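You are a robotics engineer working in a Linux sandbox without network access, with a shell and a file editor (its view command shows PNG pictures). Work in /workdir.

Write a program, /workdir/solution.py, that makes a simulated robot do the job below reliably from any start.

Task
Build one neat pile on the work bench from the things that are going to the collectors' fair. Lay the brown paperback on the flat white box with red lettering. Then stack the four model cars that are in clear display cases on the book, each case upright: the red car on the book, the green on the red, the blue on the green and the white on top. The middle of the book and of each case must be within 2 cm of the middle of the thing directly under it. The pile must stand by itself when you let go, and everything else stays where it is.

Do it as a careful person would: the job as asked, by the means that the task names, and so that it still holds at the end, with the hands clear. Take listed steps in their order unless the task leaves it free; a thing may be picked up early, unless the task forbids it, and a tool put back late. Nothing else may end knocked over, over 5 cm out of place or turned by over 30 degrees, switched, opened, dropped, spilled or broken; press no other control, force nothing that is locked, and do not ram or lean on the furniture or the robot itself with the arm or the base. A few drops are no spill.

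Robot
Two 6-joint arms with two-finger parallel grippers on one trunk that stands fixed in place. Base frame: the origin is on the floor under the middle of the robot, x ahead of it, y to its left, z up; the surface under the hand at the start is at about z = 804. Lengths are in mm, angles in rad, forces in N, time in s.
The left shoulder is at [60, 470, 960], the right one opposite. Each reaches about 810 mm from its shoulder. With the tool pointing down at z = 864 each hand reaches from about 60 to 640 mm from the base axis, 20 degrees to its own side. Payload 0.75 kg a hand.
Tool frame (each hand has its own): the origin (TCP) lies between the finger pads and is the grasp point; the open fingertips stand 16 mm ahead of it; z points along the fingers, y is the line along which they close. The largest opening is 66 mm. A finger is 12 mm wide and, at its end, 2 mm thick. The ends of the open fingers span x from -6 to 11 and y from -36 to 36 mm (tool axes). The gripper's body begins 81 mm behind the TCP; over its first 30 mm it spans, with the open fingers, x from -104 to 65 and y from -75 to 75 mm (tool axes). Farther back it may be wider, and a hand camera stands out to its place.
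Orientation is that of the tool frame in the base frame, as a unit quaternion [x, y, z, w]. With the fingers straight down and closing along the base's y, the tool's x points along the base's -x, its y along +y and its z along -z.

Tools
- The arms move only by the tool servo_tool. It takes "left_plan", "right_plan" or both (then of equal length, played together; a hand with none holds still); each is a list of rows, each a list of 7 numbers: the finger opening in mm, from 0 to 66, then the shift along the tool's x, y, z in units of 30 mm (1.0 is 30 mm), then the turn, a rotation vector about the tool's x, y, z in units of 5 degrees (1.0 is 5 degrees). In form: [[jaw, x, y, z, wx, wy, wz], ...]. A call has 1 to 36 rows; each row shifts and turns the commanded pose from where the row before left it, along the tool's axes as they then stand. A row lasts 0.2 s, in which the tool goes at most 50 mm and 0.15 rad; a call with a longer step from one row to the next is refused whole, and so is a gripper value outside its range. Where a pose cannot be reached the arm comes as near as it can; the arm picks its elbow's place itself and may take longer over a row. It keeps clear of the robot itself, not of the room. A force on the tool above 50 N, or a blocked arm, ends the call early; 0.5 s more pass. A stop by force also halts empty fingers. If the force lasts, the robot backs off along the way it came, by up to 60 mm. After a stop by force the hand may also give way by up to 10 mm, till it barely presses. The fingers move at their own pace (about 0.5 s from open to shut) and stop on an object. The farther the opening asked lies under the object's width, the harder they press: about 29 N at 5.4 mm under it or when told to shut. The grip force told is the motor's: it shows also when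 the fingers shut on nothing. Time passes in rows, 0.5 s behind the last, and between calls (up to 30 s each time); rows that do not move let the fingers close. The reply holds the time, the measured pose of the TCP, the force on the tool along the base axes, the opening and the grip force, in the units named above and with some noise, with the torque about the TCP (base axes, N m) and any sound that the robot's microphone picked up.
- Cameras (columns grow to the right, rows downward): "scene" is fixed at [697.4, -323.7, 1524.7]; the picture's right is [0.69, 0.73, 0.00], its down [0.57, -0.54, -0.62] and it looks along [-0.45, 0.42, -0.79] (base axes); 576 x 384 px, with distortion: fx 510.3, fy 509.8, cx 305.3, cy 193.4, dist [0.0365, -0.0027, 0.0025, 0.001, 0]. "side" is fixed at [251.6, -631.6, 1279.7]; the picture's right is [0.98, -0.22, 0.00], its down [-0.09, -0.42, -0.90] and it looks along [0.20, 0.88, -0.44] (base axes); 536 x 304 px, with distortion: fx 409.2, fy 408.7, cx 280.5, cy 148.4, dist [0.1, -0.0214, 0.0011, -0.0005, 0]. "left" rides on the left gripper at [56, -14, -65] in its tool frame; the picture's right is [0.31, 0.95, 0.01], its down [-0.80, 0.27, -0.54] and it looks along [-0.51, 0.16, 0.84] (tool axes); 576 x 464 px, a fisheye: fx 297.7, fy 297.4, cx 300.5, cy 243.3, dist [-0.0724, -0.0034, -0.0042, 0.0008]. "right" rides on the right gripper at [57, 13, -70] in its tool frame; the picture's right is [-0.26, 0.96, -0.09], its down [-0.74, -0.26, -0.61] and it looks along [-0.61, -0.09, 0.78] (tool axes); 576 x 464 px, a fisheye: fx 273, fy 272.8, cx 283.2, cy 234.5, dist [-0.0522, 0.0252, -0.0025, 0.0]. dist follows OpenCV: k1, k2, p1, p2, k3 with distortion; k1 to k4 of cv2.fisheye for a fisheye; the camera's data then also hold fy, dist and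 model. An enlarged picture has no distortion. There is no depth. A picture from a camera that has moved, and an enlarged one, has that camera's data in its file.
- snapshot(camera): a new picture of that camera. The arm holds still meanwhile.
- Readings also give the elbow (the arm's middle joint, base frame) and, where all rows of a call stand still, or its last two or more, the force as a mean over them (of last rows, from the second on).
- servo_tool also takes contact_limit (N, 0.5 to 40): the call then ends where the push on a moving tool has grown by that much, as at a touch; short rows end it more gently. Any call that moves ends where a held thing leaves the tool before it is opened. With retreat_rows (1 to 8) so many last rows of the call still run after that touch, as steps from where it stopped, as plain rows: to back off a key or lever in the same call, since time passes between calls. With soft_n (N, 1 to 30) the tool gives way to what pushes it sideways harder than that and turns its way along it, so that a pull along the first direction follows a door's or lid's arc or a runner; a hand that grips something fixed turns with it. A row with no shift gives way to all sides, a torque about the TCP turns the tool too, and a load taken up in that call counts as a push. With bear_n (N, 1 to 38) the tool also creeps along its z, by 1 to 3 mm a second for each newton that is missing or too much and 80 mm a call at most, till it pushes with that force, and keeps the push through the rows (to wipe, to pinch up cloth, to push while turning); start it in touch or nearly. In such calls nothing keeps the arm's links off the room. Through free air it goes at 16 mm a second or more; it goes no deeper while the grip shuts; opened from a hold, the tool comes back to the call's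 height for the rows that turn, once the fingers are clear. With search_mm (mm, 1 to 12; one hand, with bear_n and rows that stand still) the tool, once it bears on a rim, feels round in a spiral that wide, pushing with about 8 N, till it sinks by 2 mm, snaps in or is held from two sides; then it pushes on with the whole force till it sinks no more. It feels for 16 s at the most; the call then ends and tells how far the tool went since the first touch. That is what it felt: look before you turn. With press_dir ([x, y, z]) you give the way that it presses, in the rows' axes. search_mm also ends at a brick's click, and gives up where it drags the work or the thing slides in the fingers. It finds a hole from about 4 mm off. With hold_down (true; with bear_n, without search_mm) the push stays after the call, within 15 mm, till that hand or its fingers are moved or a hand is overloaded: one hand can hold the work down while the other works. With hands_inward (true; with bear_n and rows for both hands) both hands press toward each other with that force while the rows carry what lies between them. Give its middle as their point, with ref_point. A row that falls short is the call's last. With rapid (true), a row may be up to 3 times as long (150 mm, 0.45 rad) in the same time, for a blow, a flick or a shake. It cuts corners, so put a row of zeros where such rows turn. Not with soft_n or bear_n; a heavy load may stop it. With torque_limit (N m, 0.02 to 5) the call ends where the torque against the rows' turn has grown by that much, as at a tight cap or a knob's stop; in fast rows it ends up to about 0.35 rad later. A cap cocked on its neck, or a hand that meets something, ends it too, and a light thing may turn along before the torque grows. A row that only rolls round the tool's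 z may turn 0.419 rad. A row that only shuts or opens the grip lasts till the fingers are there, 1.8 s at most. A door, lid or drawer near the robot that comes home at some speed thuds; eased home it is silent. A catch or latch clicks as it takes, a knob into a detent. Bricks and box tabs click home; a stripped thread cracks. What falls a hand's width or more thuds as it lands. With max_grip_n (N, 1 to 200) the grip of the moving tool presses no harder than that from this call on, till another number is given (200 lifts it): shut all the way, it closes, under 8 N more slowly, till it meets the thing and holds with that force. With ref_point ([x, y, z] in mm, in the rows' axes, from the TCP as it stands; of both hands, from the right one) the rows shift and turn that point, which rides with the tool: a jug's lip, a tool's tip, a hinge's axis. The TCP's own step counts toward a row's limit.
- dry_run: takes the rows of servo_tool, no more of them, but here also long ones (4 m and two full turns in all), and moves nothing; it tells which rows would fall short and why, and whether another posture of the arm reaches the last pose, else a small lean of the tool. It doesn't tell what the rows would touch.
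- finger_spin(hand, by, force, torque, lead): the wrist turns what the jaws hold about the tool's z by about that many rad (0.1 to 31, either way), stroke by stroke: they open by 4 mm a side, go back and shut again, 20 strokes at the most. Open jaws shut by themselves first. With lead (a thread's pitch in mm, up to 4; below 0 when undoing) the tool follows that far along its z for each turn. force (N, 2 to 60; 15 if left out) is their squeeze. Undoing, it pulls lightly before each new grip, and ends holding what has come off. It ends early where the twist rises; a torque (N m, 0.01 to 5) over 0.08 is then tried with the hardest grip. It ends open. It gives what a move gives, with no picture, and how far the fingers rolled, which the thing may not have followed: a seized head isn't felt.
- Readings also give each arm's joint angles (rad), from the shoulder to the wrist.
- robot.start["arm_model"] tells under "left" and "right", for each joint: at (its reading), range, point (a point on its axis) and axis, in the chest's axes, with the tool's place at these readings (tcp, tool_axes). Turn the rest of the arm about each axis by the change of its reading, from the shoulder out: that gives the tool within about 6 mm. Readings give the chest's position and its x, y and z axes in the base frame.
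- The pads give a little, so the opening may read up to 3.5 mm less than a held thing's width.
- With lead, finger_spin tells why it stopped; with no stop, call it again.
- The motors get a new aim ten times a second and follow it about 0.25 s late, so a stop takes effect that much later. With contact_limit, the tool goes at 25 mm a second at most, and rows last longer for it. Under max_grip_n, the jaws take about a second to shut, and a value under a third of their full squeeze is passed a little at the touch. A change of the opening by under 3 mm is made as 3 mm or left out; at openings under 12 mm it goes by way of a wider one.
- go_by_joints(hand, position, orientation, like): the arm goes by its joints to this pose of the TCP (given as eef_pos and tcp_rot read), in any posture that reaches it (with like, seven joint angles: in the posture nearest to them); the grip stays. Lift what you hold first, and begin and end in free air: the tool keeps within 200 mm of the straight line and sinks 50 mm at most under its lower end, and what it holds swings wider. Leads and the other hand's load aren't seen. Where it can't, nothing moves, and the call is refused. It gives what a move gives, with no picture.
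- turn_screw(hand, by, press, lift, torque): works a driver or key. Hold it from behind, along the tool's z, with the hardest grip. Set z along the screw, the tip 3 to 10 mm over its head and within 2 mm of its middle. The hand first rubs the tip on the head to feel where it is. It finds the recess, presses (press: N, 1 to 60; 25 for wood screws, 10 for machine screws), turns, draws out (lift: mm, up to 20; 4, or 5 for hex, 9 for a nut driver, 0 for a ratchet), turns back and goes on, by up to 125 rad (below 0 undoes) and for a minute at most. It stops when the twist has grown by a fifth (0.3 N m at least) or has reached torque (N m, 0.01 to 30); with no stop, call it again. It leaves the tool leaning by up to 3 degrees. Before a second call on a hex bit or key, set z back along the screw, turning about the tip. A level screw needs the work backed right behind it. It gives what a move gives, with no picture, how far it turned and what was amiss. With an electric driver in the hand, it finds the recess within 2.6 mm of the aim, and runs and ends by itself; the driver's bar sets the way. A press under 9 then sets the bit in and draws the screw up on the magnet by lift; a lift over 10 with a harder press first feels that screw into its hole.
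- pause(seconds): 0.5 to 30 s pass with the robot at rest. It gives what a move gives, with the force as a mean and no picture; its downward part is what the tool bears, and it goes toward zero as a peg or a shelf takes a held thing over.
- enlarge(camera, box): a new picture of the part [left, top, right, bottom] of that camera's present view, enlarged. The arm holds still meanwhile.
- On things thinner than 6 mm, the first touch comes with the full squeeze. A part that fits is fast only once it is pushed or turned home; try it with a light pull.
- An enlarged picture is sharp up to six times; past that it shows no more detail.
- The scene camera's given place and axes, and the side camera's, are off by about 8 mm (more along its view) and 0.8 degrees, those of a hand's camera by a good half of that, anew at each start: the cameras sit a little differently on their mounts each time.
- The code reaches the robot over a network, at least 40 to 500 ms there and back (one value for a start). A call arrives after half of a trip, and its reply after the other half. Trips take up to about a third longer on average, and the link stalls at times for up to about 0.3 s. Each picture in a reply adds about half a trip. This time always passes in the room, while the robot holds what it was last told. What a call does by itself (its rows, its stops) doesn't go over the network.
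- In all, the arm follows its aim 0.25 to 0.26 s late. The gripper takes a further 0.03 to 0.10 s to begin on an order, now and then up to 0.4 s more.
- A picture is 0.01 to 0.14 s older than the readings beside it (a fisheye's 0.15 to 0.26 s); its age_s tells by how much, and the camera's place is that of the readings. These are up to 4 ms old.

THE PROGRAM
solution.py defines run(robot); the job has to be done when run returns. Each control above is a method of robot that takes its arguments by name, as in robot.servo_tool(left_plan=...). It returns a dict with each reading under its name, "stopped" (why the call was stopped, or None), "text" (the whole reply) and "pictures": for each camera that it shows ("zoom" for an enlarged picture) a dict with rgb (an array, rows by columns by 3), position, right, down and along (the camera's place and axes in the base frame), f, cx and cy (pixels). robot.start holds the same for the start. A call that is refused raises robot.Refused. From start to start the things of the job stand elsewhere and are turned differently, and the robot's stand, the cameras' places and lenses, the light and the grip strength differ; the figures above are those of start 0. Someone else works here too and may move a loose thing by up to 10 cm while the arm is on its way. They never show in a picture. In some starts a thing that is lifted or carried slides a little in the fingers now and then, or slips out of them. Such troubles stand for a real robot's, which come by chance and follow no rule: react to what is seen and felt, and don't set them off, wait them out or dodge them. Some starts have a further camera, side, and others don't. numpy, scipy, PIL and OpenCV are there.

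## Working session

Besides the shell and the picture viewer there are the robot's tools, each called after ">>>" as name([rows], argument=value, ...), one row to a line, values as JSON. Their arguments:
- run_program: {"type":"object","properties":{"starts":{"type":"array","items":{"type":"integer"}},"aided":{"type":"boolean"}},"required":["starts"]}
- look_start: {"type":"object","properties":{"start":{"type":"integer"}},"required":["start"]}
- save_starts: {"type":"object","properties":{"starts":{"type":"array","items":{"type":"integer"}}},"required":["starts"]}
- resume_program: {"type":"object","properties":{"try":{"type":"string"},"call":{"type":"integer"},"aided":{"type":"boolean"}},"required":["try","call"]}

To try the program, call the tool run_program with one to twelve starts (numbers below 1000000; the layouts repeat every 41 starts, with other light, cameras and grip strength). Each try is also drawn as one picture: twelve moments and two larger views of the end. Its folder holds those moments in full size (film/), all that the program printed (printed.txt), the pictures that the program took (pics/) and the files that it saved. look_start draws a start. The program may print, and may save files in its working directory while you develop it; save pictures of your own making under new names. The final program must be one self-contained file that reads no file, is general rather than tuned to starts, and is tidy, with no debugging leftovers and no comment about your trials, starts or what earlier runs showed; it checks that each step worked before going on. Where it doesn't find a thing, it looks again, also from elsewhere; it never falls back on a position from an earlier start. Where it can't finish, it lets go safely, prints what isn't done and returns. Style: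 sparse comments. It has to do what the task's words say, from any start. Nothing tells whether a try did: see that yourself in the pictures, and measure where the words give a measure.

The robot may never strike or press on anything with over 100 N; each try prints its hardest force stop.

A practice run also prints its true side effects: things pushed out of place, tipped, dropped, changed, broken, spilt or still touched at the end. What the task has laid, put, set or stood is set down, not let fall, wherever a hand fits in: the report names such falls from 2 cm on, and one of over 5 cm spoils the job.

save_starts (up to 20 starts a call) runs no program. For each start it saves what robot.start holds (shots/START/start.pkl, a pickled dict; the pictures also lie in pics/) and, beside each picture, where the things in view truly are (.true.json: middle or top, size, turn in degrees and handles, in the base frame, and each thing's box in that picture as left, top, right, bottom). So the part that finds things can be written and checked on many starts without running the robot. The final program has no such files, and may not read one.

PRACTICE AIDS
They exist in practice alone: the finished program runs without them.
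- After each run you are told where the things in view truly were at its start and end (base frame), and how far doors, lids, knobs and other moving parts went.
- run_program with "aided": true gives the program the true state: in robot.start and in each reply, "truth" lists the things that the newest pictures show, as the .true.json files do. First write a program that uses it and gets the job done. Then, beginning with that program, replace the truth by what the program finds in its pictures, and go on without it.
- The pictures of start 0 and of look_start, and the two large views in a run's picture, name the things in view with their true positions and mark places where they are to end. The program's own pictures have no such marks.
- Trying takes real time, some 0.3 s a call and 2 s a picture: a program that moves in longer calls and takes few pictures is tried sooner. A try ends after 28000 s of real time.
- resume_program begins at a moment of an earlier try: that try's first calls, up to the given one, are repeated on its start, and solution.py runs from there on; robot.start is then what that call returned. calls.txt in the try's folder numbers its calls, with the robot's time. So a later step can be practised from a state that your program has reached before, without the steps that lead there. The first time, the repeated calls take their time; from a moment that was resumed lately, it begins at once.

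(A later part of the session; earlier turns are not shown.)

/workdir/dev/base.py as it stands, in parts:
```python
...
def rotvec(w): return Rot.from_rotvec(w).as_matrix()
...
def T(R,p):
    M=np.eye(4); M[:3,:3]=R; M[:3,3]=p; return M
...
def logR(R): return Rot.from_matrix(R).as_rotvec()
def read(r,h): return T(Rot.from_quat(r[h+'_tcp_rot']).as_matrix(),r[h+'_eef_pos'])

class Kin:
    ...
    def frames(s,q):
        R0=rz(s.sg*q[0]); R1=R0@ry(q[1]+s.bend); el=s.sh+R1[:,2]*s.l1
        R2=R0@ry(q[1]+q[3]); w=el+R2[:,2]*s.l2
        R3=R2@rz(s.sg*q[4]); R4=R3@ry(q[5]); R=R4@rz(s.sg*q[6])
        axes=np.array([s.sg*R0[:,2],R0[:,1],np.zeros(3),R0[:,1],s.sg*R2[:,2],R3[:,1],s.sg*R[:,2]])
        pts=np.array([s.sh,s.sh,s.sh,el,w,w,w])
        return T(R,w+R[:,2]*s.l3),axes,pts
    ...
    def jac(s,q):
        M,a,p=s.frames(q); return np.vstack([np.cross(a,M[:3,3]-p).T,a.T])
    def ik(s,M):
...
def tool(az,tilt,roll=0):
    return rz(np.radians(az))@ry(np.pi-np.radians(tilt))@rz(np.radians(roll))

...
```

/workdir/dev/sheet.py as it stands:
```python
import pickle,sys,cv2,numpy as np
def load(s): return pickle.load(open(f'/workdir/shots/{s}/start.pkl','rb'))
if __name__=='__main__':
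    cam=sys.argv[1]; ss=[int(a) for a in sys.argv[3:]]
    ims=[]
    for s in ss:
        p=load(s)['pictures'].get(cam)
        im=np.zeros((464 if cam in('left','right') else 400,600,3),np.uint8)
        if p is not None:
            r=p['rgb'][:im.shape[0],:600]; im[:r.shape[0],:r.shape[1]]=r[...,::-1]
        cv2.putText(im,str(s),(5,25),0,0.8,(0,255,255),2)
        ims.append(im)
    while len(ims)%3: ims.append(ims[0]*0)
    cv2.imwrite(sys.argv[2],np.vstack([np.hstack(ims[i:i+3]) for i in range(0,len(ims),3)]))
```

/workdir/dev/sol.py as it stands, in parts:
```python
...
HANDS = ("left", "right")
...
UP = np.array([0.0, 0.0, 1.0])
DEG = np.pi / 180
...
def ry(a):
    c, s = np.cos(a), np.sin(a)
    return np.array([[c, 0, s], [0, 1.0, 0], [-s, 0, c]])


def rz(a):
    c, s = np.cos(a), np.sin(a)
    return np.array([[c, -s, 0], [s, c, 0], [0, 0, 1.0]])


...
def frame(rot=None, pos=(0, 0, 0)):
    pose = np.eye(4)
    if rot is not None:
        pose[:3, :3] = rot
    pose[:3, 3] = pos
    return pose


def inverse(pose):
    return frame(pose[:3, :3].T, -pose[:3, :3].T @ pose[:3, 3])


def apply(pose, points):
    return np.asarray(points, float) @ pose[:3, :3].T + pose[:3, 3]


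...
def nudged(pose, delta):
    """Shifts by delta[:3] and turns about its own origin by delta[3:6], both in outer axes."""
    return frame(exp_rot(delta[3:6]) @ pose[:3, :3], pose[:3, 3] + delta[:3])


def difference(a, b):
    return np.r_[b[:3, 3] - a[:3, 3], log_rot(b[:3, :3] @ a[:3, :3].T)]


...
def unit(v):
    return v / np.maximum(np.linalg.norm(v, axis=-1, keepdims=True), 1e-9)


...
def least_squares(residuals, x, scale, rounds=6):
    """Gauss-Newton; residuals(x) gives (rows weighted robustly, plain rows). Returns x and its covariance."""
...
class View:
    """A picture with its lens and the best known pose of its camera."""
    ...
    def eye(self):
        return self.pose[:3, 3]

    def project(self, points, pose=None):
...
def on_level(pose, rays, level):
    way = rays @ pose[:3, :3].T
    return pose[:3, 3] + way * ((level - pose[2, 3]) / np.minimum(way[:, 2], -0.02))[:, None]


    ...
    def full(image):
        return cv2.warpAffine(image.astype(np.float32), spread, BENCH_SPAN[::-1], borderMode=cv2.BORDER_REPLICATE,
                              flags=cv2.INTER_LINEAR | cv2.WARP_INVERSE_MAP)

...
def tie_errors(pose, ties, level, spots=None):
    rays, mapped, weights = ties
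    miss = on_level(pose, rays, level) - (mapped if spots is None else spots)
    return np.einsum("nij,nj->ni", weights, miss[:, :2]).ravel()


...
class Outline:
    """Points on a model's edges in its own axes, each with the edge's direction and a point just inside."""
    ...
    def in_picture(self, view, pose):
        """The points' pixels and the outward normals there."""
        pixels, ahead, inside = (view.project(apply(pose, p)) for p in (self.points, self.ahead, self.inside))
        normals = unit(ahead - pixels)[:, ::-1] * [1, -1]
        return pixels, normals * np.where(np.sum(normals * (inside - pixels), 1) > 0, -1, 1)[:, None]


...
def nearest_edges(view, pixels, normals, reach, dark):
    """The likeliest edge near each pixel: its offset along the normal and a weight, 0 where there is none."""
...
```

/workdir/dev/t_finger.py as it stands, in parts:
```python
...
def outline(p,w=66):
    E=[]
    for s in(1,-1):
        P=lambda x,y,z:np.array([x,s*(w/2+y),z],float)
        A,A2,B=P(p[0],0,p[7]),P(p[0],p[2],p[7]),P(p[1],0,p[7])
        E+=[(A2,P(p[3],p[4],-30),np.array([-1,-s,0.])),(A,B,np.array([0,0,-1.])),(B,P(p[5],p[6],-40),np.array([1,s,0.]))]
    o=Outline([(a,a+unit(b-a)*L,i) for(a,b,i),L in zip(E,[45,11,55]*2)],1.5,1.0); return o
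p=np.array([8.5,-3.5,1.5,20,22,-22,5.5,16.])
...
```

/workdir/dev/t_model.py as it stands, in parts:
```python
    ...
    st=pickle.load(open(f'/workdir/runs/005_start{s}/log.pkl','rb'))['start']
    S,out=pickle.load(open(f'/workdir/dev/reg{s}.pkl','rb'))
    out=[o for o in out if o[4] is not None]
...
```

View /workdir/view/a.png

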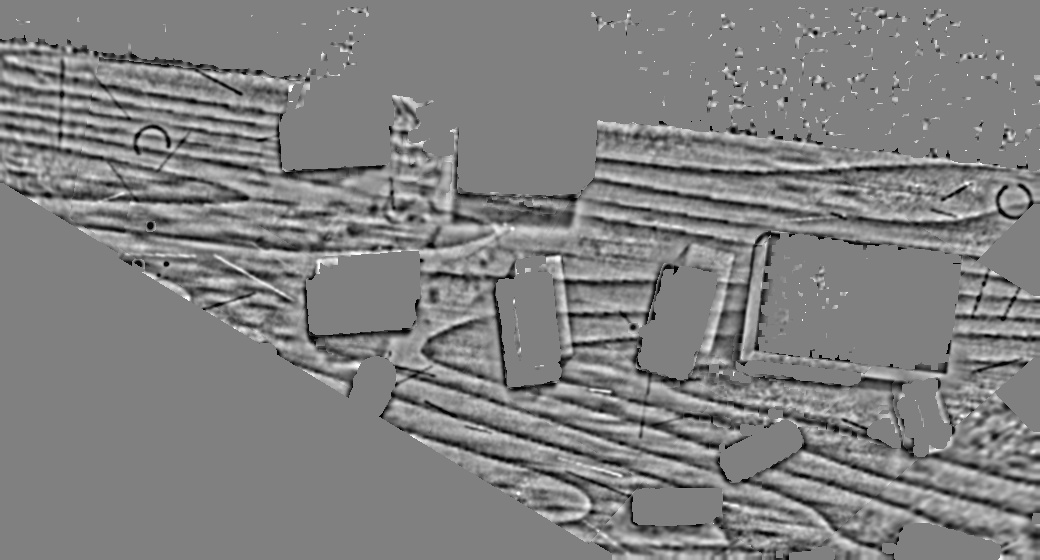

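```bash
cd /workdir; sed -i 's/\[45,11,55\]/[45.7,11.2,55]/' dev/t_finger.py; time python3 dev/t_finger.py 2>&1 | tail -15
```

```text
14 [  9.83   0.07   2.41  19.18  21.61 -19.7    5.3   15.96] 0.6715330225118386 [ 0.14  1.04 -0.5 ] [3.87 2.85 5.25] [0.26 0.28 0.26]
8 [  9.87   0.12   2.12  19.36  21.49 -19.63   5.28  16.19] 0.3157664636002756 [ 0.14  1.06 -0.47] [3.87 2.85 5.26] [0.24 0.27 0.27]
5 [  9.87   0.13   2.11  19.35  21.5  -19.66   5.3   16.22] 0.1997133520383454 [ 0.14  1.06 -0.47] [3.87 2.85 5.26] [0.23 0.27 0.27]
3 [  9.87   0.12   2.11  19.36  21.48 -19.65   5.3   16.22] 0.1594303918596657 [ 0.14  1.07 -0.47] [3.87 2.84 5.26] [0.23 0.27 0.27]
3 [  9.87   0.12   2.1   19.36  21.47 -19.64   5.29  16.22] 0.16112690912491204 [ 0.14  1.07 -0.47] [3.87 2.84 5.26] [0.23 0.27 0.27]
[  1.91   8.05 -13.75]
[ 1.61 -2.49  6.95]
[ 1.48  4.   -6.04]
[-0.57  1.14  9.05]
[ 2.14 -1.82  1.72]
[ 2.91 -1.06  4.84]
cam-frame std [2.81 2.95 5.85] found [0.95 0.96 0.97 0.97 0.98 0.98 0.98 0.98 0.98 0.98]
real	0m17.127s
user	0m22.045s
sys	0m0.794s
```

View /workdir/view/a.png

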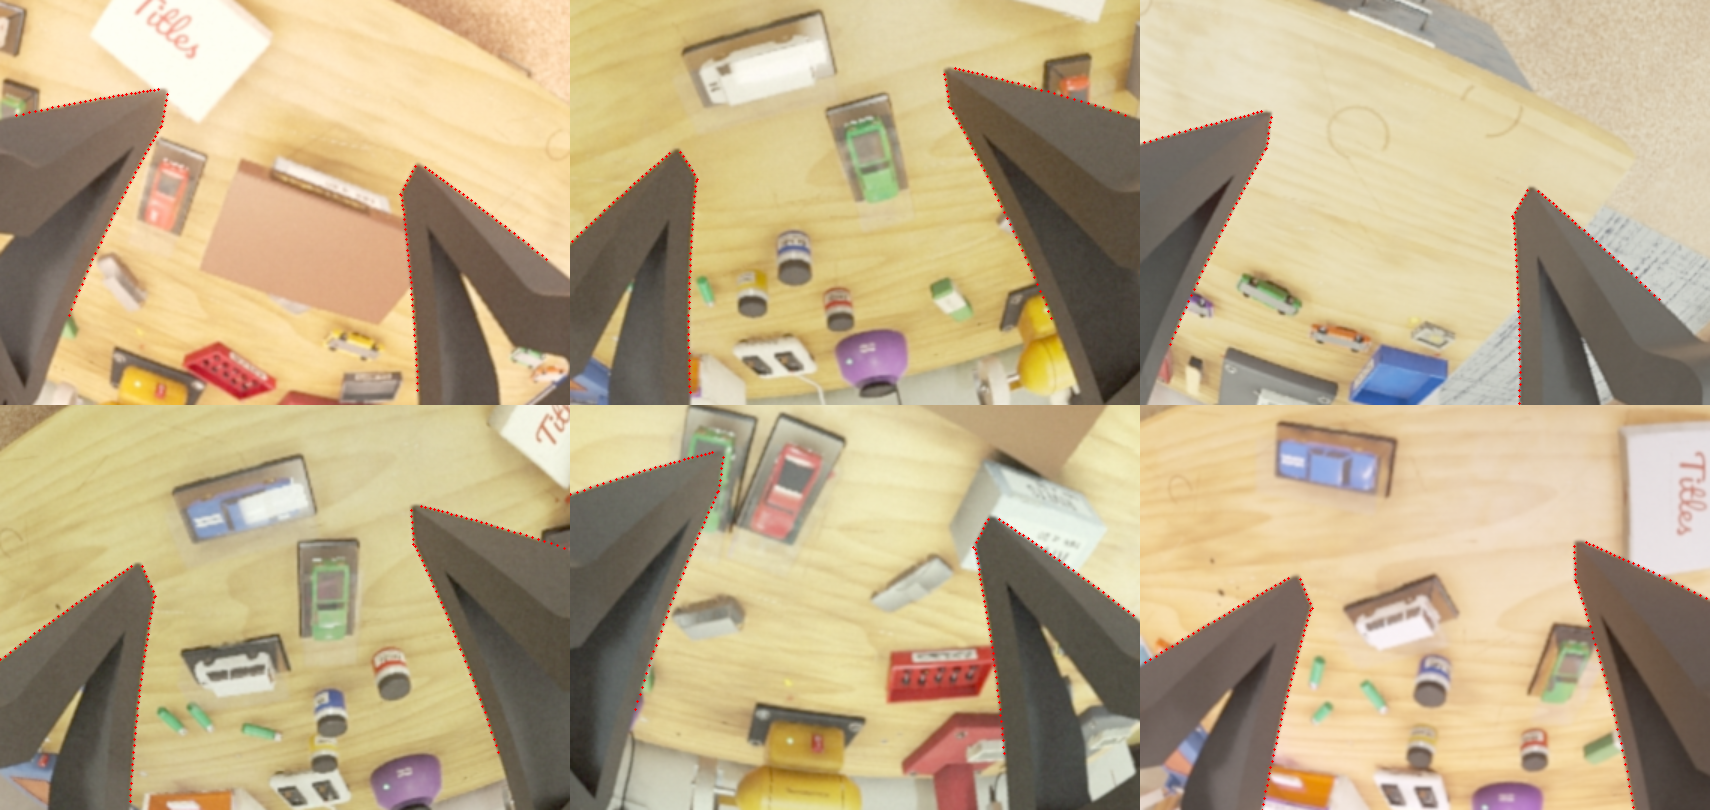

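```bash
cd /workdir; cat > dev/t_sag.py <<'E'
import sys,pickle,time; sys.path.insert(0,'/workdir/dev')
from sol import *
from base import Kin,read
from scipy.optimize import least_squares as lsq
np.set_printoptions(precision=4,suppress=True,linewidth=200)
D=[]
for s in(0,23,33):
    log=pickle.load(open(f'/workdir/runs/005_start{s}/log.pkl','rb')); K={h:Kin(log['start'],h) for h in HANDS}; prev={}
    for h,M,r,p in log['views']:
        k=K[h]; q=np.array(r[h+'_joint angles']); qc=min(k.ik(M),key=lambda a:abs(a-q).sum())
        tau=k.jac(q).T@np.r_[np.array(r[h+'_mean force'])/1000,r[h+'_wrist_torque']]
        if h in prev and abs(q[5])>0.2: D.append((k,q,qc-q,tau,np.sign(q-prev[h])*(abs(q-prev[h])>0.05),s))
        prev[h]=q
def grav(k,q,m):
    M,a,p=k.frames(q); up=rz(k.sg*q[0])@ry(q[1])
    hand=M[:3,:3]@[m[0],0,m[1]]; fore=hand+m[2]*unit(p[4]-p[3]); arm=fore+up@[m[3],0,m[4]]
    return np.array([np.cross(v,UP)@ax for v,ax in zip([arm,arm,arm,fore,hand,hand,hand],a)])
J=[0,1,3,4,5,6]
def res(x): return np.concatenate([(e-(grav(k,q,x[:5])-tau)/x[5:12])[J] for k,q,e,tau,sg,s in D])*1000
r=lsq(res,np.r_[-0.1,1,3,1,5,43,265,1,227,10,37,10],loss='soft_l1'); x=r.x; print(x); print(r.fun.reshape(-1,6).std(0))
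for j in J:
    v=np.array([((e-grav(k,q,x[:5])/x[5:12])[j]*sg[j],s,k.sg) for k,q,e,tau,sg,s in D if sg[j]])
    print(j,np.array([np.median(v[(v[:,1]==s)&(v[:,2]==g),0]) for s in(0,23,33) for g in(-1,1)]),v[:,0].std().round(4))
E
python3 dev/t_sag.py
```

```text
[-1.0519e+00  2.6287e+00  1.2047e+00  2.5580e+07 -1.7969e+07  3.0693e+03  9.4131e+08  8.4831e+02  6.7308e+02  3.2430e+02  1.1769e+09  3.3179e+02]
[ 3.0645 16.3657  3.9912  4.5423  5.3438  5.4878]
0 [0.0032 0.0032 0.0026 0.0027 0.0021 0.003 ] 0.0015
1 [0.01   0.0136 0.0105 0.013  0.0106 0.012 ] 0.0104
3 [0.0092 0.0089 0.0072 0.0084 0.0066 0.0077] 0.0038
4 [ 0.0027  0.002   0.003   0.0025  0.0028 -0.0008] 0.0042
5 [0.0047 0.0025 0.0035 0.006  0.0026 0.0047] 0.0043
6 [0.0032 0.0035 0.0021 0.004  0.0019 0.0027] 0.0047
```

```bash
cd /workdir; sed -i '/^def grav/,$d' dev/t_sag.py; cat >> dev/t_sag.py <<'E'
def basis(k,q):
    M,a,p=k.frames(q); up=rz(k.sg*q[0])@ry(q[1])
    V=[M[:3,0],M[:3,2],unit(p[4]-p[3]),up[:,0],up[:,2]]
    return np.array([[np.cross(v,UP)@ax for v in V] for ax in a])
for j,n in((0,0),(1,5),(3,3),(4,2),(5,2),(6,1)):
    for kind in('tau','sign'):
        DD=[d for d in D if d[4][j]]
        A=np.array([[*basis(k,q)[j,:n],tau[j] if kind=='tau' else sg[j]] for k,q,e,tau,sg,s in DD]); y=np.array([d[2][j] for d in DD])
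        r=lsq(lambda x:(A@x-y)*500,np.zeros(n+1),loss='soft_l1'); print(j,kind,r.x,(r.fun/500).std().round(4),np.median(abs(r.fun/500)).round(4))
for k,q,e,tau,sg,s in D[:14]: print(q.round(2),(e*1000).round(),tau.round(2),sg)
E
python3 dev/t_sag.py
```

```text
0 tau [-0.0003] 0.0031 0.0028
0 sign [0.0028] 0.0015 0.0009
1 tau [ 0.0164  0.0064 -0.0168  0.0585  0.0168  0.0072] 0.0144 0.0079
1 sign [-0.0015  0.0007 -0.0101  0.0255  0.0262  0.0189] 0.0028 0.0016
3 tau [-0.0025 -0.0002  0.0027 -0.0015] 0.0038 0.0021
3 sign [0.001  0.0003 0.0055 0.008 ] 0.0035 0.0019
4 tau [-0.0011  0.012  -0.0012] 0.0045 0.0027
4 sign [0.0001 0.0102 0.0024] 0.0039 0.0025
5 tau [0.0006 0.0103 0.0004] 0.0046 0.0026
5 sign [-0.0015  0.0047  0.0034] 0.0036 0.0024
6 tau [-0.0024  0.0118] 0.0055 0.0035
6 sign [-0.0057  0.0031] 0.0046 0.0025
[ 0.85  0.09  0.    1.97 -0.34  0.41  0.47] [  4.  -3.   0. -14. -11.  -2.  14.] [-1.08  0.97  0.    5.18  0.18  2.35  0.03] [ 1.  1.  0. -1. -1.  0.  1.]
[ 0.54  0.01  0.    1.89  0.37  0.96 -0.9 ] [ -3. -30.   0. -15.   3.   5.  -1.] [ 0.49  3.2   0.    2.75 -0.35  0.19 -0.02] [-1. -1.  0. -1.  1.  1. -1.]
[ 0.95  0.79  0.    0.59 -0.03  1.66  0.25] [  1.  -1.   0. -29.   1.  11.   3.] [-0.33  4.86  0.    7.93  0.06  6.78 -0.04] [ 1.  1.  0. -1. -1.  1.  1.]
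[ 0.42  0.08  0.    1.48  0.18  1.46 -0.85] [ -5. -37.   0.   5.   7.  -6.  -7.] [-0.26 -0.85  0.   -5.67  0.32 -3.48  0.02] [-1. -1.  0.  1.  1. -1. -1.]
[ 0.96  0.44  0.    0.98  0.12  1.29 -0.27] [  1.  -8.   0. -10.   4. -11.   3.] [ 0.18  3.15  0.    7.23 -0.2   5.48 -0.01] [ 1.  1.  0. -1. -1. -1.  1.]
[ 0.59  0.37  0.    1.21  0.02  1.5  -0.23] [ -3. -43.   0.   4.   2.   1.   2.] [-0.1  -1.16  0.   -6.34  0.1  -4.88 -0.03] [-1. -1.  0.  1. -1.  1.  0.]
[ 0.78  0.61  0.    0.99  0.02  1.54 -0.8 ] [  1.  -8.   0. -12.   1.   2.  -6.] [-0.12  3.26  0.    7.36 -0.03  4.99  0.04] [ 1.  1.  0. -1.  0.  0. -1.]
[ 0.8   0.37  0.    1.3   0.24  0.81 -0.36] [  2. -44.   0.   0.   2.  -3.   2.] [-1.34 -0.59  0.   -5.95 -0.05 -3.91 -0.12] [ 0. -1.  0.  1.  1. -1.  1.]
[ 0.55 -0.17  0.    2.2   0.62  0.64 -1.  ] [ -5. -26.   0.   0.   8.   0.  -2.] [-0.66 -0.01  0.   -4.45  0.53 -2.13 -0.04] [-1. -1.  0.  1.  1. -1. -1.]
[ 0.64  0.14  0.    1.73 -0.63  0.77  1.  ] [  4.  -3.   0. -16.  -9.   4.  10.] [-1.96  1.11  0.    5.45  0.7   2.88  0.07] [ 1.  1.  0. -1. -1.  1.  1.]
[ 0.63  0.48  0.    0.9  -0.    1.77  0.28] [ -2.   0.   0. -22.   1.  12.  -4.] [0.35 3.36 0.   7.23 0.09 4.95 0.06] [-0.  1.  0. -1.  1.  1. -1.]
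[ 0.6   0.3   0.    1.18 -0.04  1.52  0.23] [ -4. -42.   0.   6.  -0.  -8.  -3.] [ 0.67 -1.62  0.   -6.64  0.23 -4.57  0.01] [-0. -1.  0.  1. -0. -1. -0.]
[ 0.79  0.7   0.    0.69 -0.26  1.45  0.66] [  3.  -5.   0. -18.  -3.  -2.   8.] [-1.97  4.1   0.    7.69  0.18  6.72  0.02] [ 1.  1.  0. -1. -1. -1.  1.]
[ 0.79  0.23  0.    1.85  1.52 -0.87  0.42] [  2. -35.   0.  -4.   8. -11. -13.] [ 2.5   2.85  0.   -2.38 -1.04  2.74 -0.11] [ 0. -1.  0.  1.  1. -1. -1.]
```

```bash
cd /workdir; cat > solution.py <<'E'
import sys; sys.path.insert(0,'/workdir/dev')
from base import *
import pickle
def run(robot):
    st=robot.start; K={h:Kin(st,h) for h in('left','right')}
    log=[]; rng=np.random.default_rng(2); C={}
    for h,s in(('left',1),('right',-1)):
        C[h]=T(tool(-50*s,20),[400,200*s,1000]); M=C[h]
        r=robot.go_by_joints(hand=h,position=M[:3,3].tolist(),orientation=Rot.from_matrix(M[:3,:3]).as_quat().tolist(),like=K[h].ik(M)[0].tolist())
    log.append((dict(C),r))
    for i in range(120):
        N={}; amp=rng.choice([3,8,20,80])
        for h,s in(('left',1),('right',-1)):
            while 1:
                d=rng.normal(size=3)*amp
                if i%2: d[:2]=0
                M=T(C[h][:3,:3]@rotvec(rng.normal(size=3)*amp*0.002*(i%2==0)),C[h][:3,3]+d); p=M[:3,3]; qs=K[h].ik(M)
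                if 280<p[0]<600 and 120<p[1]*s<330 and 940<p[2]<1090 and qs and qs[0][5]>0.35 and qs[0][3]>0.65 and M[2,2]<-0.6 and abs(qs[0][6])<2: break
            N[h]=M
        n=int(max(1,*[max(np.linalg.norm(N[h][:3,3]-C[h][:3,3])/15,np.linalg.norm(logR(C[h][:3,:3].T@N[h][:3,:3]))/0.1)+1 for h in K]))
        P={}
        for h in K:
            w=logR(C[h][:3,:3].T@N[h][:3,:3]); P[h+'_plan']=[[66,*((C[h][:3,:3]@rotvec(w*j/n)).T@(N[h][:3,3]-C[h][:3,3])/n/30),*(w/n/np.radians(5))] for j in range(n)]
        r=robot.servo_tool(**P); C=N; log.append((dict(C),r))
        if r['stopped']: print(i,r['stopped'])
        if i%10==0: log.append((dict(C),robot.pause(seconds=2)))
    pickle.dump((st,log),open('log.pkl','wb'))
E
```

```text
(no output)
```

>>> run_program(starts=[33])

```text
start 33: the program ran to its end; ended at 228 s after 134 calls; force stops 0; side effects: none; picture: runs/007_start33/film.png
truly, at the start (base frame, mm): paperback middle [548.0, 307.0, 862.0], turned -97.0 degrees; document box middle [357.0, 21.0, 819.0], turned -92.0 degrees; cased model car middle [532.0, 175.0, 828.0], turned -15.0 degrees; cased model car middle [541.0, 28.0, 828.0], turned 7.0 degrees; cased model car middle [349.0, -167.0, 828.0], turned -86.0 degrees; cased model car middle [514.0, -139.0, 828.0], turned -86.0 degrees; paint jar cap middle [606.0, -131.0, 844.0], turned -125.0 degrees; paint jar middle [606.0, -131.0, 821.0], turned -125.0 degrees; flat rechargeable battery middle [583.0, -246.0, 811.0], turned -32.0 degrees
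truly, at the end (base frame, mm): paperback middle [548.0, 307.0, 862.0], turned -97.0 degrees; document box middle [357.0, 21.0, 819.0], turned -92.0 degrees; cased model car middle [532.0, 175.0, 828.0], turned -15.0 degrees; cased model car middle [541.0, 28.0, 828.0], turned 7.0 degrees; cased model car middle [349.0, -167.0, 828.0], turned -86.0 degrees; cased model car middle [514.0, -139.0, 828.0], turned -86.0 degrees; flat rechargeable battery middle [583.0, -246.0, 811.0], turned -32.0 degrees; flat rechargeable battery middle [618.0, -322.0, 811.0], turned -14.0 degrees; paint jar cap middle [606.0, -131.0, 844.0], turned -125.0 degrees; resin window mould middle [615.0, -398.0, 811.0], turned -94.0 degrees; flat rechargeable battery middle [687.0, -294.0, 811.0], turned -40.0 degrees; paint jar cap middle [716.0, -233.0, 844.0], turned -114.0 degrees; paint jar middle [606.0, -131.0, 821.0], turned -125.0 degrees; paint jar middle [716.0, -233.0, 821.0], turned -114.0 degrees; charged rechargeable battery middle [704.0, -370.0, 811.0], turned -17.0 degrees; parts box middle [548.0, 306.0, 828.0], turned -97.0 degrees
truly, parts that move: front wheels turns from 0 (shut) to 360 (open) degrees: -0 at the start, -0 to -0 on the way, -0 at the end; rear wheels turns from 0 (shut) to 360 (open) degrees: -0 at the start, -0 to -0 on the way, -0 at the end
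```

```bash
cd /workdir; cat > dev/plot.py <<'E'
import numpy as np, cv2
def plot(series,w=560,h=330,title='',lines=False):
    im=np.full((h,w,3),255,np.uint8); X=np.concatenate([s[0] for s in series]); Y=np.concatenate([s[1] for s in series])
    x0,x1,y0,y1=X.min(),X.max()+1e-9,Y.min(),Y.max()+1e-9
    f=lambda x,y:(int(30+(x-x0)/(x1-x0)*(w-40)),int(h-20-(y-y0)/(y1-y0)*(h-40)))
    cv2.line(im,f(x0,0),f(x1,0),(200,200,200)); cv2.line(im,f(0,y0),f(0,y1),(200,200,200))
    for (x,y),c in zip(series,[(255,0,0),(0,0,255),(0,150,0),(0,150,255),(200,0,200),(0,0,0)]):
        for a,b in zip(x,y): cv2.circle(im,f(a,b),2,c,-1)
        if lines: cv2.polylines(im,[np.array([f(a,b) for a,b in zip(x,y)])],False,c)
    cv2.putText(im,f'{title} x {x0:.3g}..{x1:.3g} y {y0:.3g}..{y1:.3g}',(5,14),0,0.45,(0,0,0)); return im
E
cat > dev/t_sag2.py <<'E'
import sys,pickle,time; sys.path.insert(0,'/workdir/dev')
from sol import *
from base import Kin,read
from plot import plot
np.set_printoptions(precision=1,suppress=True,linewidth=200)
st,log=pickle.load(open('runs/007_start33/log.pkl','rb')); K={h:Kin(st,h) for h in HANDS}
Q={h:np.array([r[h+'_joint angles'] for C,r in log]) for h in HANDS}; QC={h:np.array([min(K[h].ik(C[h]),key=lambda a:abs(a-r[h+'_joint angles']).sum()) for C,r in log]) for h in HANDS}
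ims=[plot([(np.clip(np.diff(Q[h][:,j]),-.06,.06),(QC[h]-Q[h])[1:,j]) for h in HANDS],title=f'j{j} e vs dq') for j in(0,1,3,4,5,6)]
ims+=[plot([(Q[h][1:,1][np.diff(Q[h][:,j])*s>0.003],(QC[h]-Q[h])[1:,j][np.diff(Q[h][:,j])*s>0.003]) for h in HANDS for s in(1,-1)],title=f'j{j} e vs q1') for j in(1,3)]
ims+=[plot([(np.diff([r[h+'_eef_pos'][2] for C,r in log]).clip(-30,30),np.array([r[h+'_eef_pos'][2]-C[h][2,3] for C,r in log])[1:]) for h in HANDS],title='z err vs dz')]
cv2.imwrite('view/a.png',np.vstack([np.hstack(ims[i:i+3]) for i in(0,3,6)]))
for i,(C,r) in enumerate(log[:26]): print(r['t'],C['left'][:3,3],read(r,'left')[:3,3]-C['left'][:3,3],(QC['left']-Q['left'])[i]*1000,r['left_wrist_force'])
E
python3 dev/t_sag2.py
```

```text
4.7 [ 400.  200. 1000.] [ 0.4  1.1 -0.9] [ 2.1 -3.8  0.   4.5 -1.9 -7.   7.5] [1.6, -1.1, 7.7]
6.9 [461.9 222.5 955.7] [-5.1 -0.2 -6.7] [ -7.5  -5.    0.  -11.1  13.7  -1.1 -11.9] [-14.4, 7.2, -2.3]
10.0 [461.9 222.5 955.7] [-4.5  0.2 -6.6] [-6.5 -6.   0.  -9.1  9.7 -1.1 -8.9] [-14.5, 5.3, -1.5]
11.2 [461.9 222.5 957.2] [-3.6 -0.2 -7.1] [-6.5 -7.6  0.  -9.   8.6  1.1 -6.8] [-15.0, 6.4, -2.5]
12.3 [470.5 228.3 958.9] [-3.5  0.2 -6.5] [ -7.   -2.7   0.  -15.9  13.1   9.  -11.6] [-15.2, 6.7, -2.7]
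13.8 [470.5 228.3 940.1] [-0.8 -0.5 -0.9] [-2.  -4.4  0.   3.2  4.3 -4.  -2.3] [1.8, -1.4, 6.2]
17.5 [ 370.2  157.5 1081.4] [  3.3  -0.1 -21.2] [  3.  -38.1   0.  -14.1   3.9   5.6   3.6] [0.6, 0.2, -9.3]
19.1 [ 370.2  157.5 1042.1] [  2.4   0.6 -16.1] [  3.  -34.1   0.   -2.8   5.2  -1.9   4.1] [14.3, -10.2, 4.3]
20.6 [ 386.2  144.1 1031.1] [-1.7  2.4 -5.5] [ 3.3 -5.2  0.  -8.1 -0.1 -8.1  1.7] [-7.8, 8.0, -1.9]
22.1 [ 386.2  144.1 1071.2] [  0.1   0.8 -10.6] [  0.3 -13.8   0.  -12.    0.9   0.9  -1.2] [-9.0, 7.7, -8.7]
23.5 [ 379.7  142.5 1054.3] [  1.1  -0.4 -13.5] [ -1.3 -28.8   0.   -0.8   8.9  -4.4  -4. ] [11.7, -9.8, 5.7]
24.9 [ 379.7  142.5 1064.4] [ -0.1  -1.3 -16.7] [ -1.3 -28.4   0.  -11.7  -2.1   1.6   5.6] [-4.3, 3.3, -9.4]
26.3 [ 394.5  136.9 1076. ] [-1.6  1.9 -6.6] [  0.2   2.2   0.  -22.3   0.2  10.2  -3.2] [-12.8, 11.7, -8.6]
29.3 [ 394.5  136.9 1076. ] [-1.1  1.9 -6.5] [  0.2   0.2   0.  -21.3   3.2  10.2  -3.2] [-12.2, 11.7, -9.7]
30.8 [ 394.5  136.9 1086. ] [-1.8  2.2 -7.3] [  0.2   2.2   0.  -25.7   3.2   9.8  -0.3] [-12.9, 11.0, -8.5]
34.1 [489.6 245.9 981.9] [-1.9  1.1 -6.7] [ -1.9  -3.8   0.  -13.7  11.1   7.2  -0.6] [-20.5, 4.5, -3.2]
35.3 [489.6 245.9 988. ] [-1.3  0.9 -8.7] [ -1.9  -9.4   0.  -11.3  10.4   7.5   4.3] [-17.7, 4.9, -4.5]
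36.7 [489.1 234.4 991.5] [-1.9  0.8 -7.4] [  0.2 -14.    0.   -3.5  -0.4  -6.7   2.1] [-18.0, 5.3, -3.1]
37.9 [489.1 234.4 993.9] [-1.6  0.7 -9.1] [  0.2 -15.2   0.   -8.7  -0.7  -2.5   3.1] [-16.8, 5.2, -4.5]
39.1 [487.7 228.6 990.7] [-0.9  2.2 -6.4] [  4.7 -12.9   0.   -4.   -1.9  -7.5   3.3] [-3.0, 1.1, 2.1]
40.3 [487.7 228.6 993. ] [-1.2  1.9 -9. ] [  2.7 -14.    0.   -9.8   0.8  -1.6  -0. ] [-13.9, 4.4, -4.1]
41.5 [490.9 227.9 996.3] [-1.9  1.8 -6.5] [ -1.   -4.3   0.  -12.3   9.5   1.1   2.4] [-20.7, 5.9, -5.2]
44.3 [490.9 227.9 961.9] [-0.3  1.1 -1.6] [-1.  -4.   0.   2.7  7.6 -6.1 -4.1] [3.4, -0.7, 5.9]
47.5 [ 585.3  123.1 1035.9] [-0.9  3.1 -9.3] [  3.9  -5.9   0.  -16.7   2.2  -5.3   4.1] [-25.8, 14.7, -8.4]
50.5 [ 585.3  123.1 1035.9] [-0.7  3.1 -9.3] [  3.9  -5.9   0.  -14.7   2.2  -5.3   4.1] [-25.9, 15.1, -8.4]
51.6 [ 585.3  123.1 1037.4] [ 0.6  2.1 -9.4] [  3.9 -11.3   0.   -5.4   3.5  -4.5   3.2] [-28.5, 15.7, -10.4]
```

View /workdir/view/a.png

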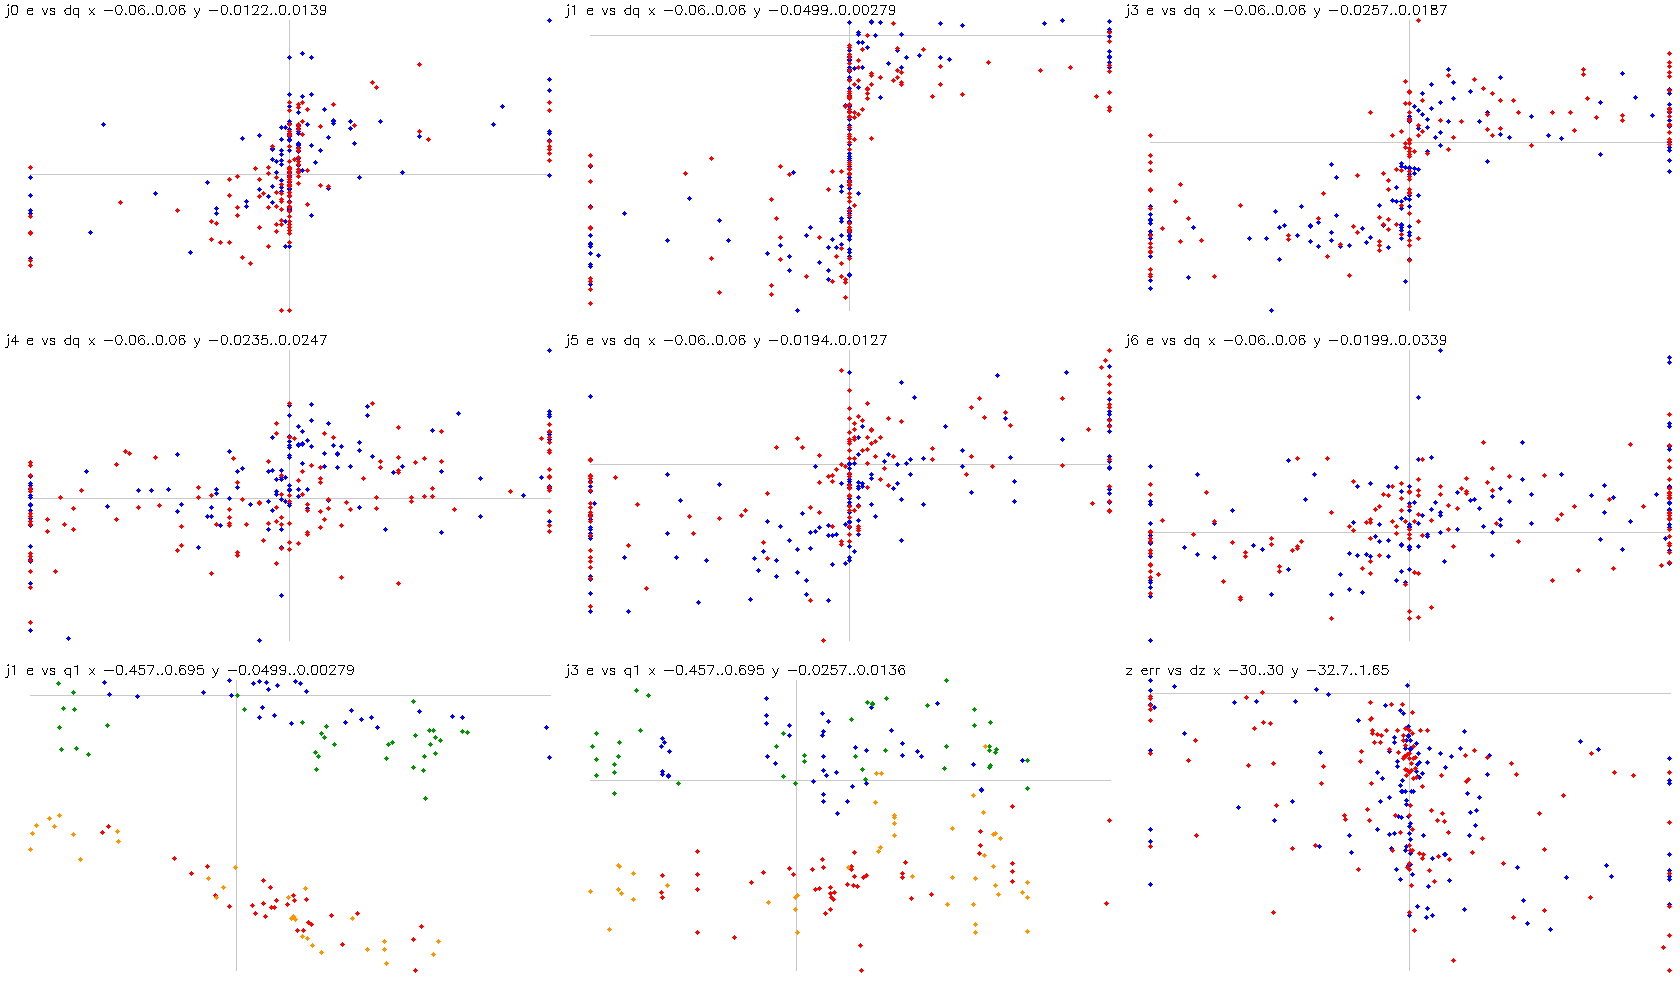

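```bash
cd /workdir; cat > dev/t_sag3.py <<'E'
import sys,pickle,time; sys.path.insert(0,'/workdir/dev')
from sol import *
from base import Kin,read
from scipy.optimize import least_squares as lsq
np.set_printoptions(precision=4,suppress=True,linewidth=200)
D=[]
st,log=pickle.load(open('runs/007_start33/log.pkl','rb')); K={h:Kin(st,h) for h in HANDS}
seqs=[(K[h],[(C[h],r) for C,r in log],h) for h in HANDS]
for s in(0,23,33):
    l=pickle.load(open(f'/workdir/runs/005_start{s}/log.pkl','rb'))
    seqs+=[(Kin(l['start'],h),[(M,r) for hh,M,r,p in l['views'] if hh==h and abs(r[h+'_joint angles'][5])>0.3][:13],h) for h in HANDS]
for k,seq,h in seqs:
    for (M0,r0),(M,r) in zip(seq,seq[1:]):
        q=np.array(r[h+'_joint angles']); dq=q-r0[h+'_joint angles']
        if min(abs(dq[[1,3]]))>0.0025:
            P,a,p=k.frames(q); rad=rz(k.sg*q[0])[:,0]
            D.append((k.jac(q),difference(read(r,h),M),np.clip(dq/0.003,-1,1),(p[3]-k.sh)@rad/300,(p[4]-p[3])@rad/300,P[:3,2]@rad,np.cross(P[:3,2],UP)@a.T))
print(len(D))
def model(x,sg,el,fo,to,tw):
    e=np.zeros(7); e[0]=x[0]*sg[0]; G=el*x[1]+fo+to*x[2]
    e[1]=-x[3]*G+sg[1]*(x[4]+x[5]*G); G3=fo+to*x[2]
    e[3]=-x[6]*G3+sg[3]*(x[7]+x[8]*G3)
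    e[4:]=x[9]*sg[4:]+x[10]*tw[4:]; return e
def res(x): return np.concatenate([(J@model(x,*a)-d)*[1,1,1,150,150,150] for J,d,*a in D])
r=lsq(res,np.r_[.003,1.5,.3,.01,.005,.005,.005,.005,.002,.003,.005],loss='soft_l1'); print(r.x,r.fun.reshape(-1,6).std(0))
E
python3 dev/t_sag3.py
cat > dev/t_obj.py <<'E'
import sys,pickle,time; sys.path.insert(0,'/workdir/dev')
from sol import *
from scipy.optimize import least_squares as lsq
np.set_printoptions(precision=2,suppress=True,linewidth=200)
def box_edges(half,eye,inner):
    E=[]
    for a in range(3):
        b,c=(a+1)%3,(a+2)%3
        for sb,sc in itertools.product((-1,1),repeat=2):
            fb,fc=sb*eye[b]>half[b],sc*eye[c]>half[c]
            if fb!=fc or(inner and fb and fc and a!=2):
                p=np.zeros(3); p[b],p[c]=sb*half[b],sc*half[c]; d=np.eye(3)[a]*half[a]; E.append((p-d,p+d,-p))
    return E
for s,z in((0,804),(23,799),(33,804)):
    log=pickle.load(open(f'/workdir/runs/005_start{s}/log.pkl','rb'))
    S,out=pickle.load(open(f'/workdir/dev/reg{s}.pkl','rb'))
    dS={0:[3,5.4,-1.2,.3,-.8,.4],23:[4.9,-11.7,1.6,-.4,.2,.4],33:[2.2,1.1,6.4,-.1,-.2,-.1]}[s]*np.array([1,1,1,DEG,DEG,DEG]); Sx=nudged(S,dS)
    V=[View(t['pictures']['zoom'],'scene') for t in log['tiles']]
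    for v in V: v.pose=Sx
    for (h,M,r,p),(h,r,given,pose,ties) in zip(log['views'],out):
        v=View(p['pictures'][h],h); sp=on_level(Sx,unit((ties[1]-S[:3,3])@S[:3,:3]),z); sg=np.repeat([15,4*DEG],3)
        v.pose=nudged(pose,least_squares(lambda e:(tie_errors(nudged(pose,e),ties,z,sp),e/sg),np.zeros(6),sg)[0]); V.append(v)
    for t in log['start']['truth']:
        n=t['name']
        if n not in('cased model car','document box','paperback'): continue
        half={'c':[51,25,3.5],'d':[60,45,15],'p':[89,56,11]}[n[0]]; dark=n[0]=='c'
        x=np.r_[t['centre'][:2],t['foot_top_z'][0]+half[2],t['yaw'],half]; x0=x.copy()
        P=lambda x:frame(rz(x[3]*DEG),x[:3])
        for mm in(8,5,3,2,2):
            obs=[]
            for v in V:
                o=Outline(box_edges(x[4:],apply(inverse(P(x)),v.eye),not dark),4,3); px,nn=o.in_picture(v,P(x)); sc=v.focal[0]/np.linalg.norm(v.eye-x[:3])
                off,w=nearest_edges(v,px,nn,max(2,int(mm*sc)),dark)
                if (w>0).mean()>0.5: obs.append((v,o.points/x[4:],px+nn*off[:,None],nn,w))
            x=lsq(lambda x:np.concatenate([((v.project(apply(P(x),u*x[4:]))-m)*nn).sum(1)*w*2 for v,u,m,nn,w in obs]),x,loss='cauchy').x
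        print(s,n,len(obs),(x-x0)[:4],x[4:]*2,'foot',round(x[2]-x[6]-z,2))
E
python3 dev/t_obj.py
```

```text
179
[0.0027 1.2343 0.1466 0.0147 0.0064 0.008  0.0049 0.0011 0.0068 0.0028 0.0058] [0.8033 0.8758 0.8769 0.4357 0.4262 0.4205]
0 paperback 31 [ 7.38  0.9   0.13 -0.26] [177.54 109.65  21.18] foot 52.54
0 document box 27 [ 7.47  0.04 -0.06  0.18] [120.01  89.76  25.99] foot 1.94
0 cased model car 35 [6.94 0.87 0.5  0.25] [100.78  49.21   5.89] foot 1.06
0 cased model car 37 [6.82 1.07 0.7  0.33] [100.96  49.43   5.54] foot 1.43
0 cased model car 19 [8.62 1.23 0.62 0.26] [101.16  49.35   5.04] foot 1.6
0 cased model car 25 [7.69 0.83 0.61 0.17] [101.18  49.46   5.48] foot 1.37
23 paperback 20 [ 6.15  1.65 -0.17  0.01] [178.74 111.1   20.53] foot 54.57
23 document box 22 [ 5.05  1.89 -0.24 -0.26] [120.34  90.25  26.15] foot 1.69
23 cased model car 29 [ 5.26  1.47  0.95 -0.23] [101.18  49.56   5.85] foot 1.53
23 cased model car 37 [ 5.47  1.27  0.75 -0.28] [101.29  49.72   5.1 ] foot 1.7
23 cased model car 14 [ 4.5   1.16 -0.46 -0.65] [97.78 48.36  8.24] foot -1.08
23 cased model car 17 [5.06 1.35 0.43 0.25] [101.39  49.55   5.45] foot 1.21
33 paperback 29 [-3.36  0.57  0.1  -0.16] [177.89 109.59  20.99] foot 47.61
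33 document box 30 [-5.12  1.38  0.05 -0.17] [120.1   89.89  26.17] foot 1.96
33 cased model car 35 [-5.38  1.17  0.94 -0.06] [100.47  49.14   6.24] foot 1.32
33 cased model car 37 [-5.51  0.78  0.76  0.09] [101.79  49.76   4.74] foot 1.89
33 cased model car 23 [-6.    1.49  0.82  0.17] [101.73  49.67   5.42] foot 1.61
33 cased model car 35 [-6.12  0.5   0.54 -0.49] [101.46  49.49   5.32] foot 1.38
```

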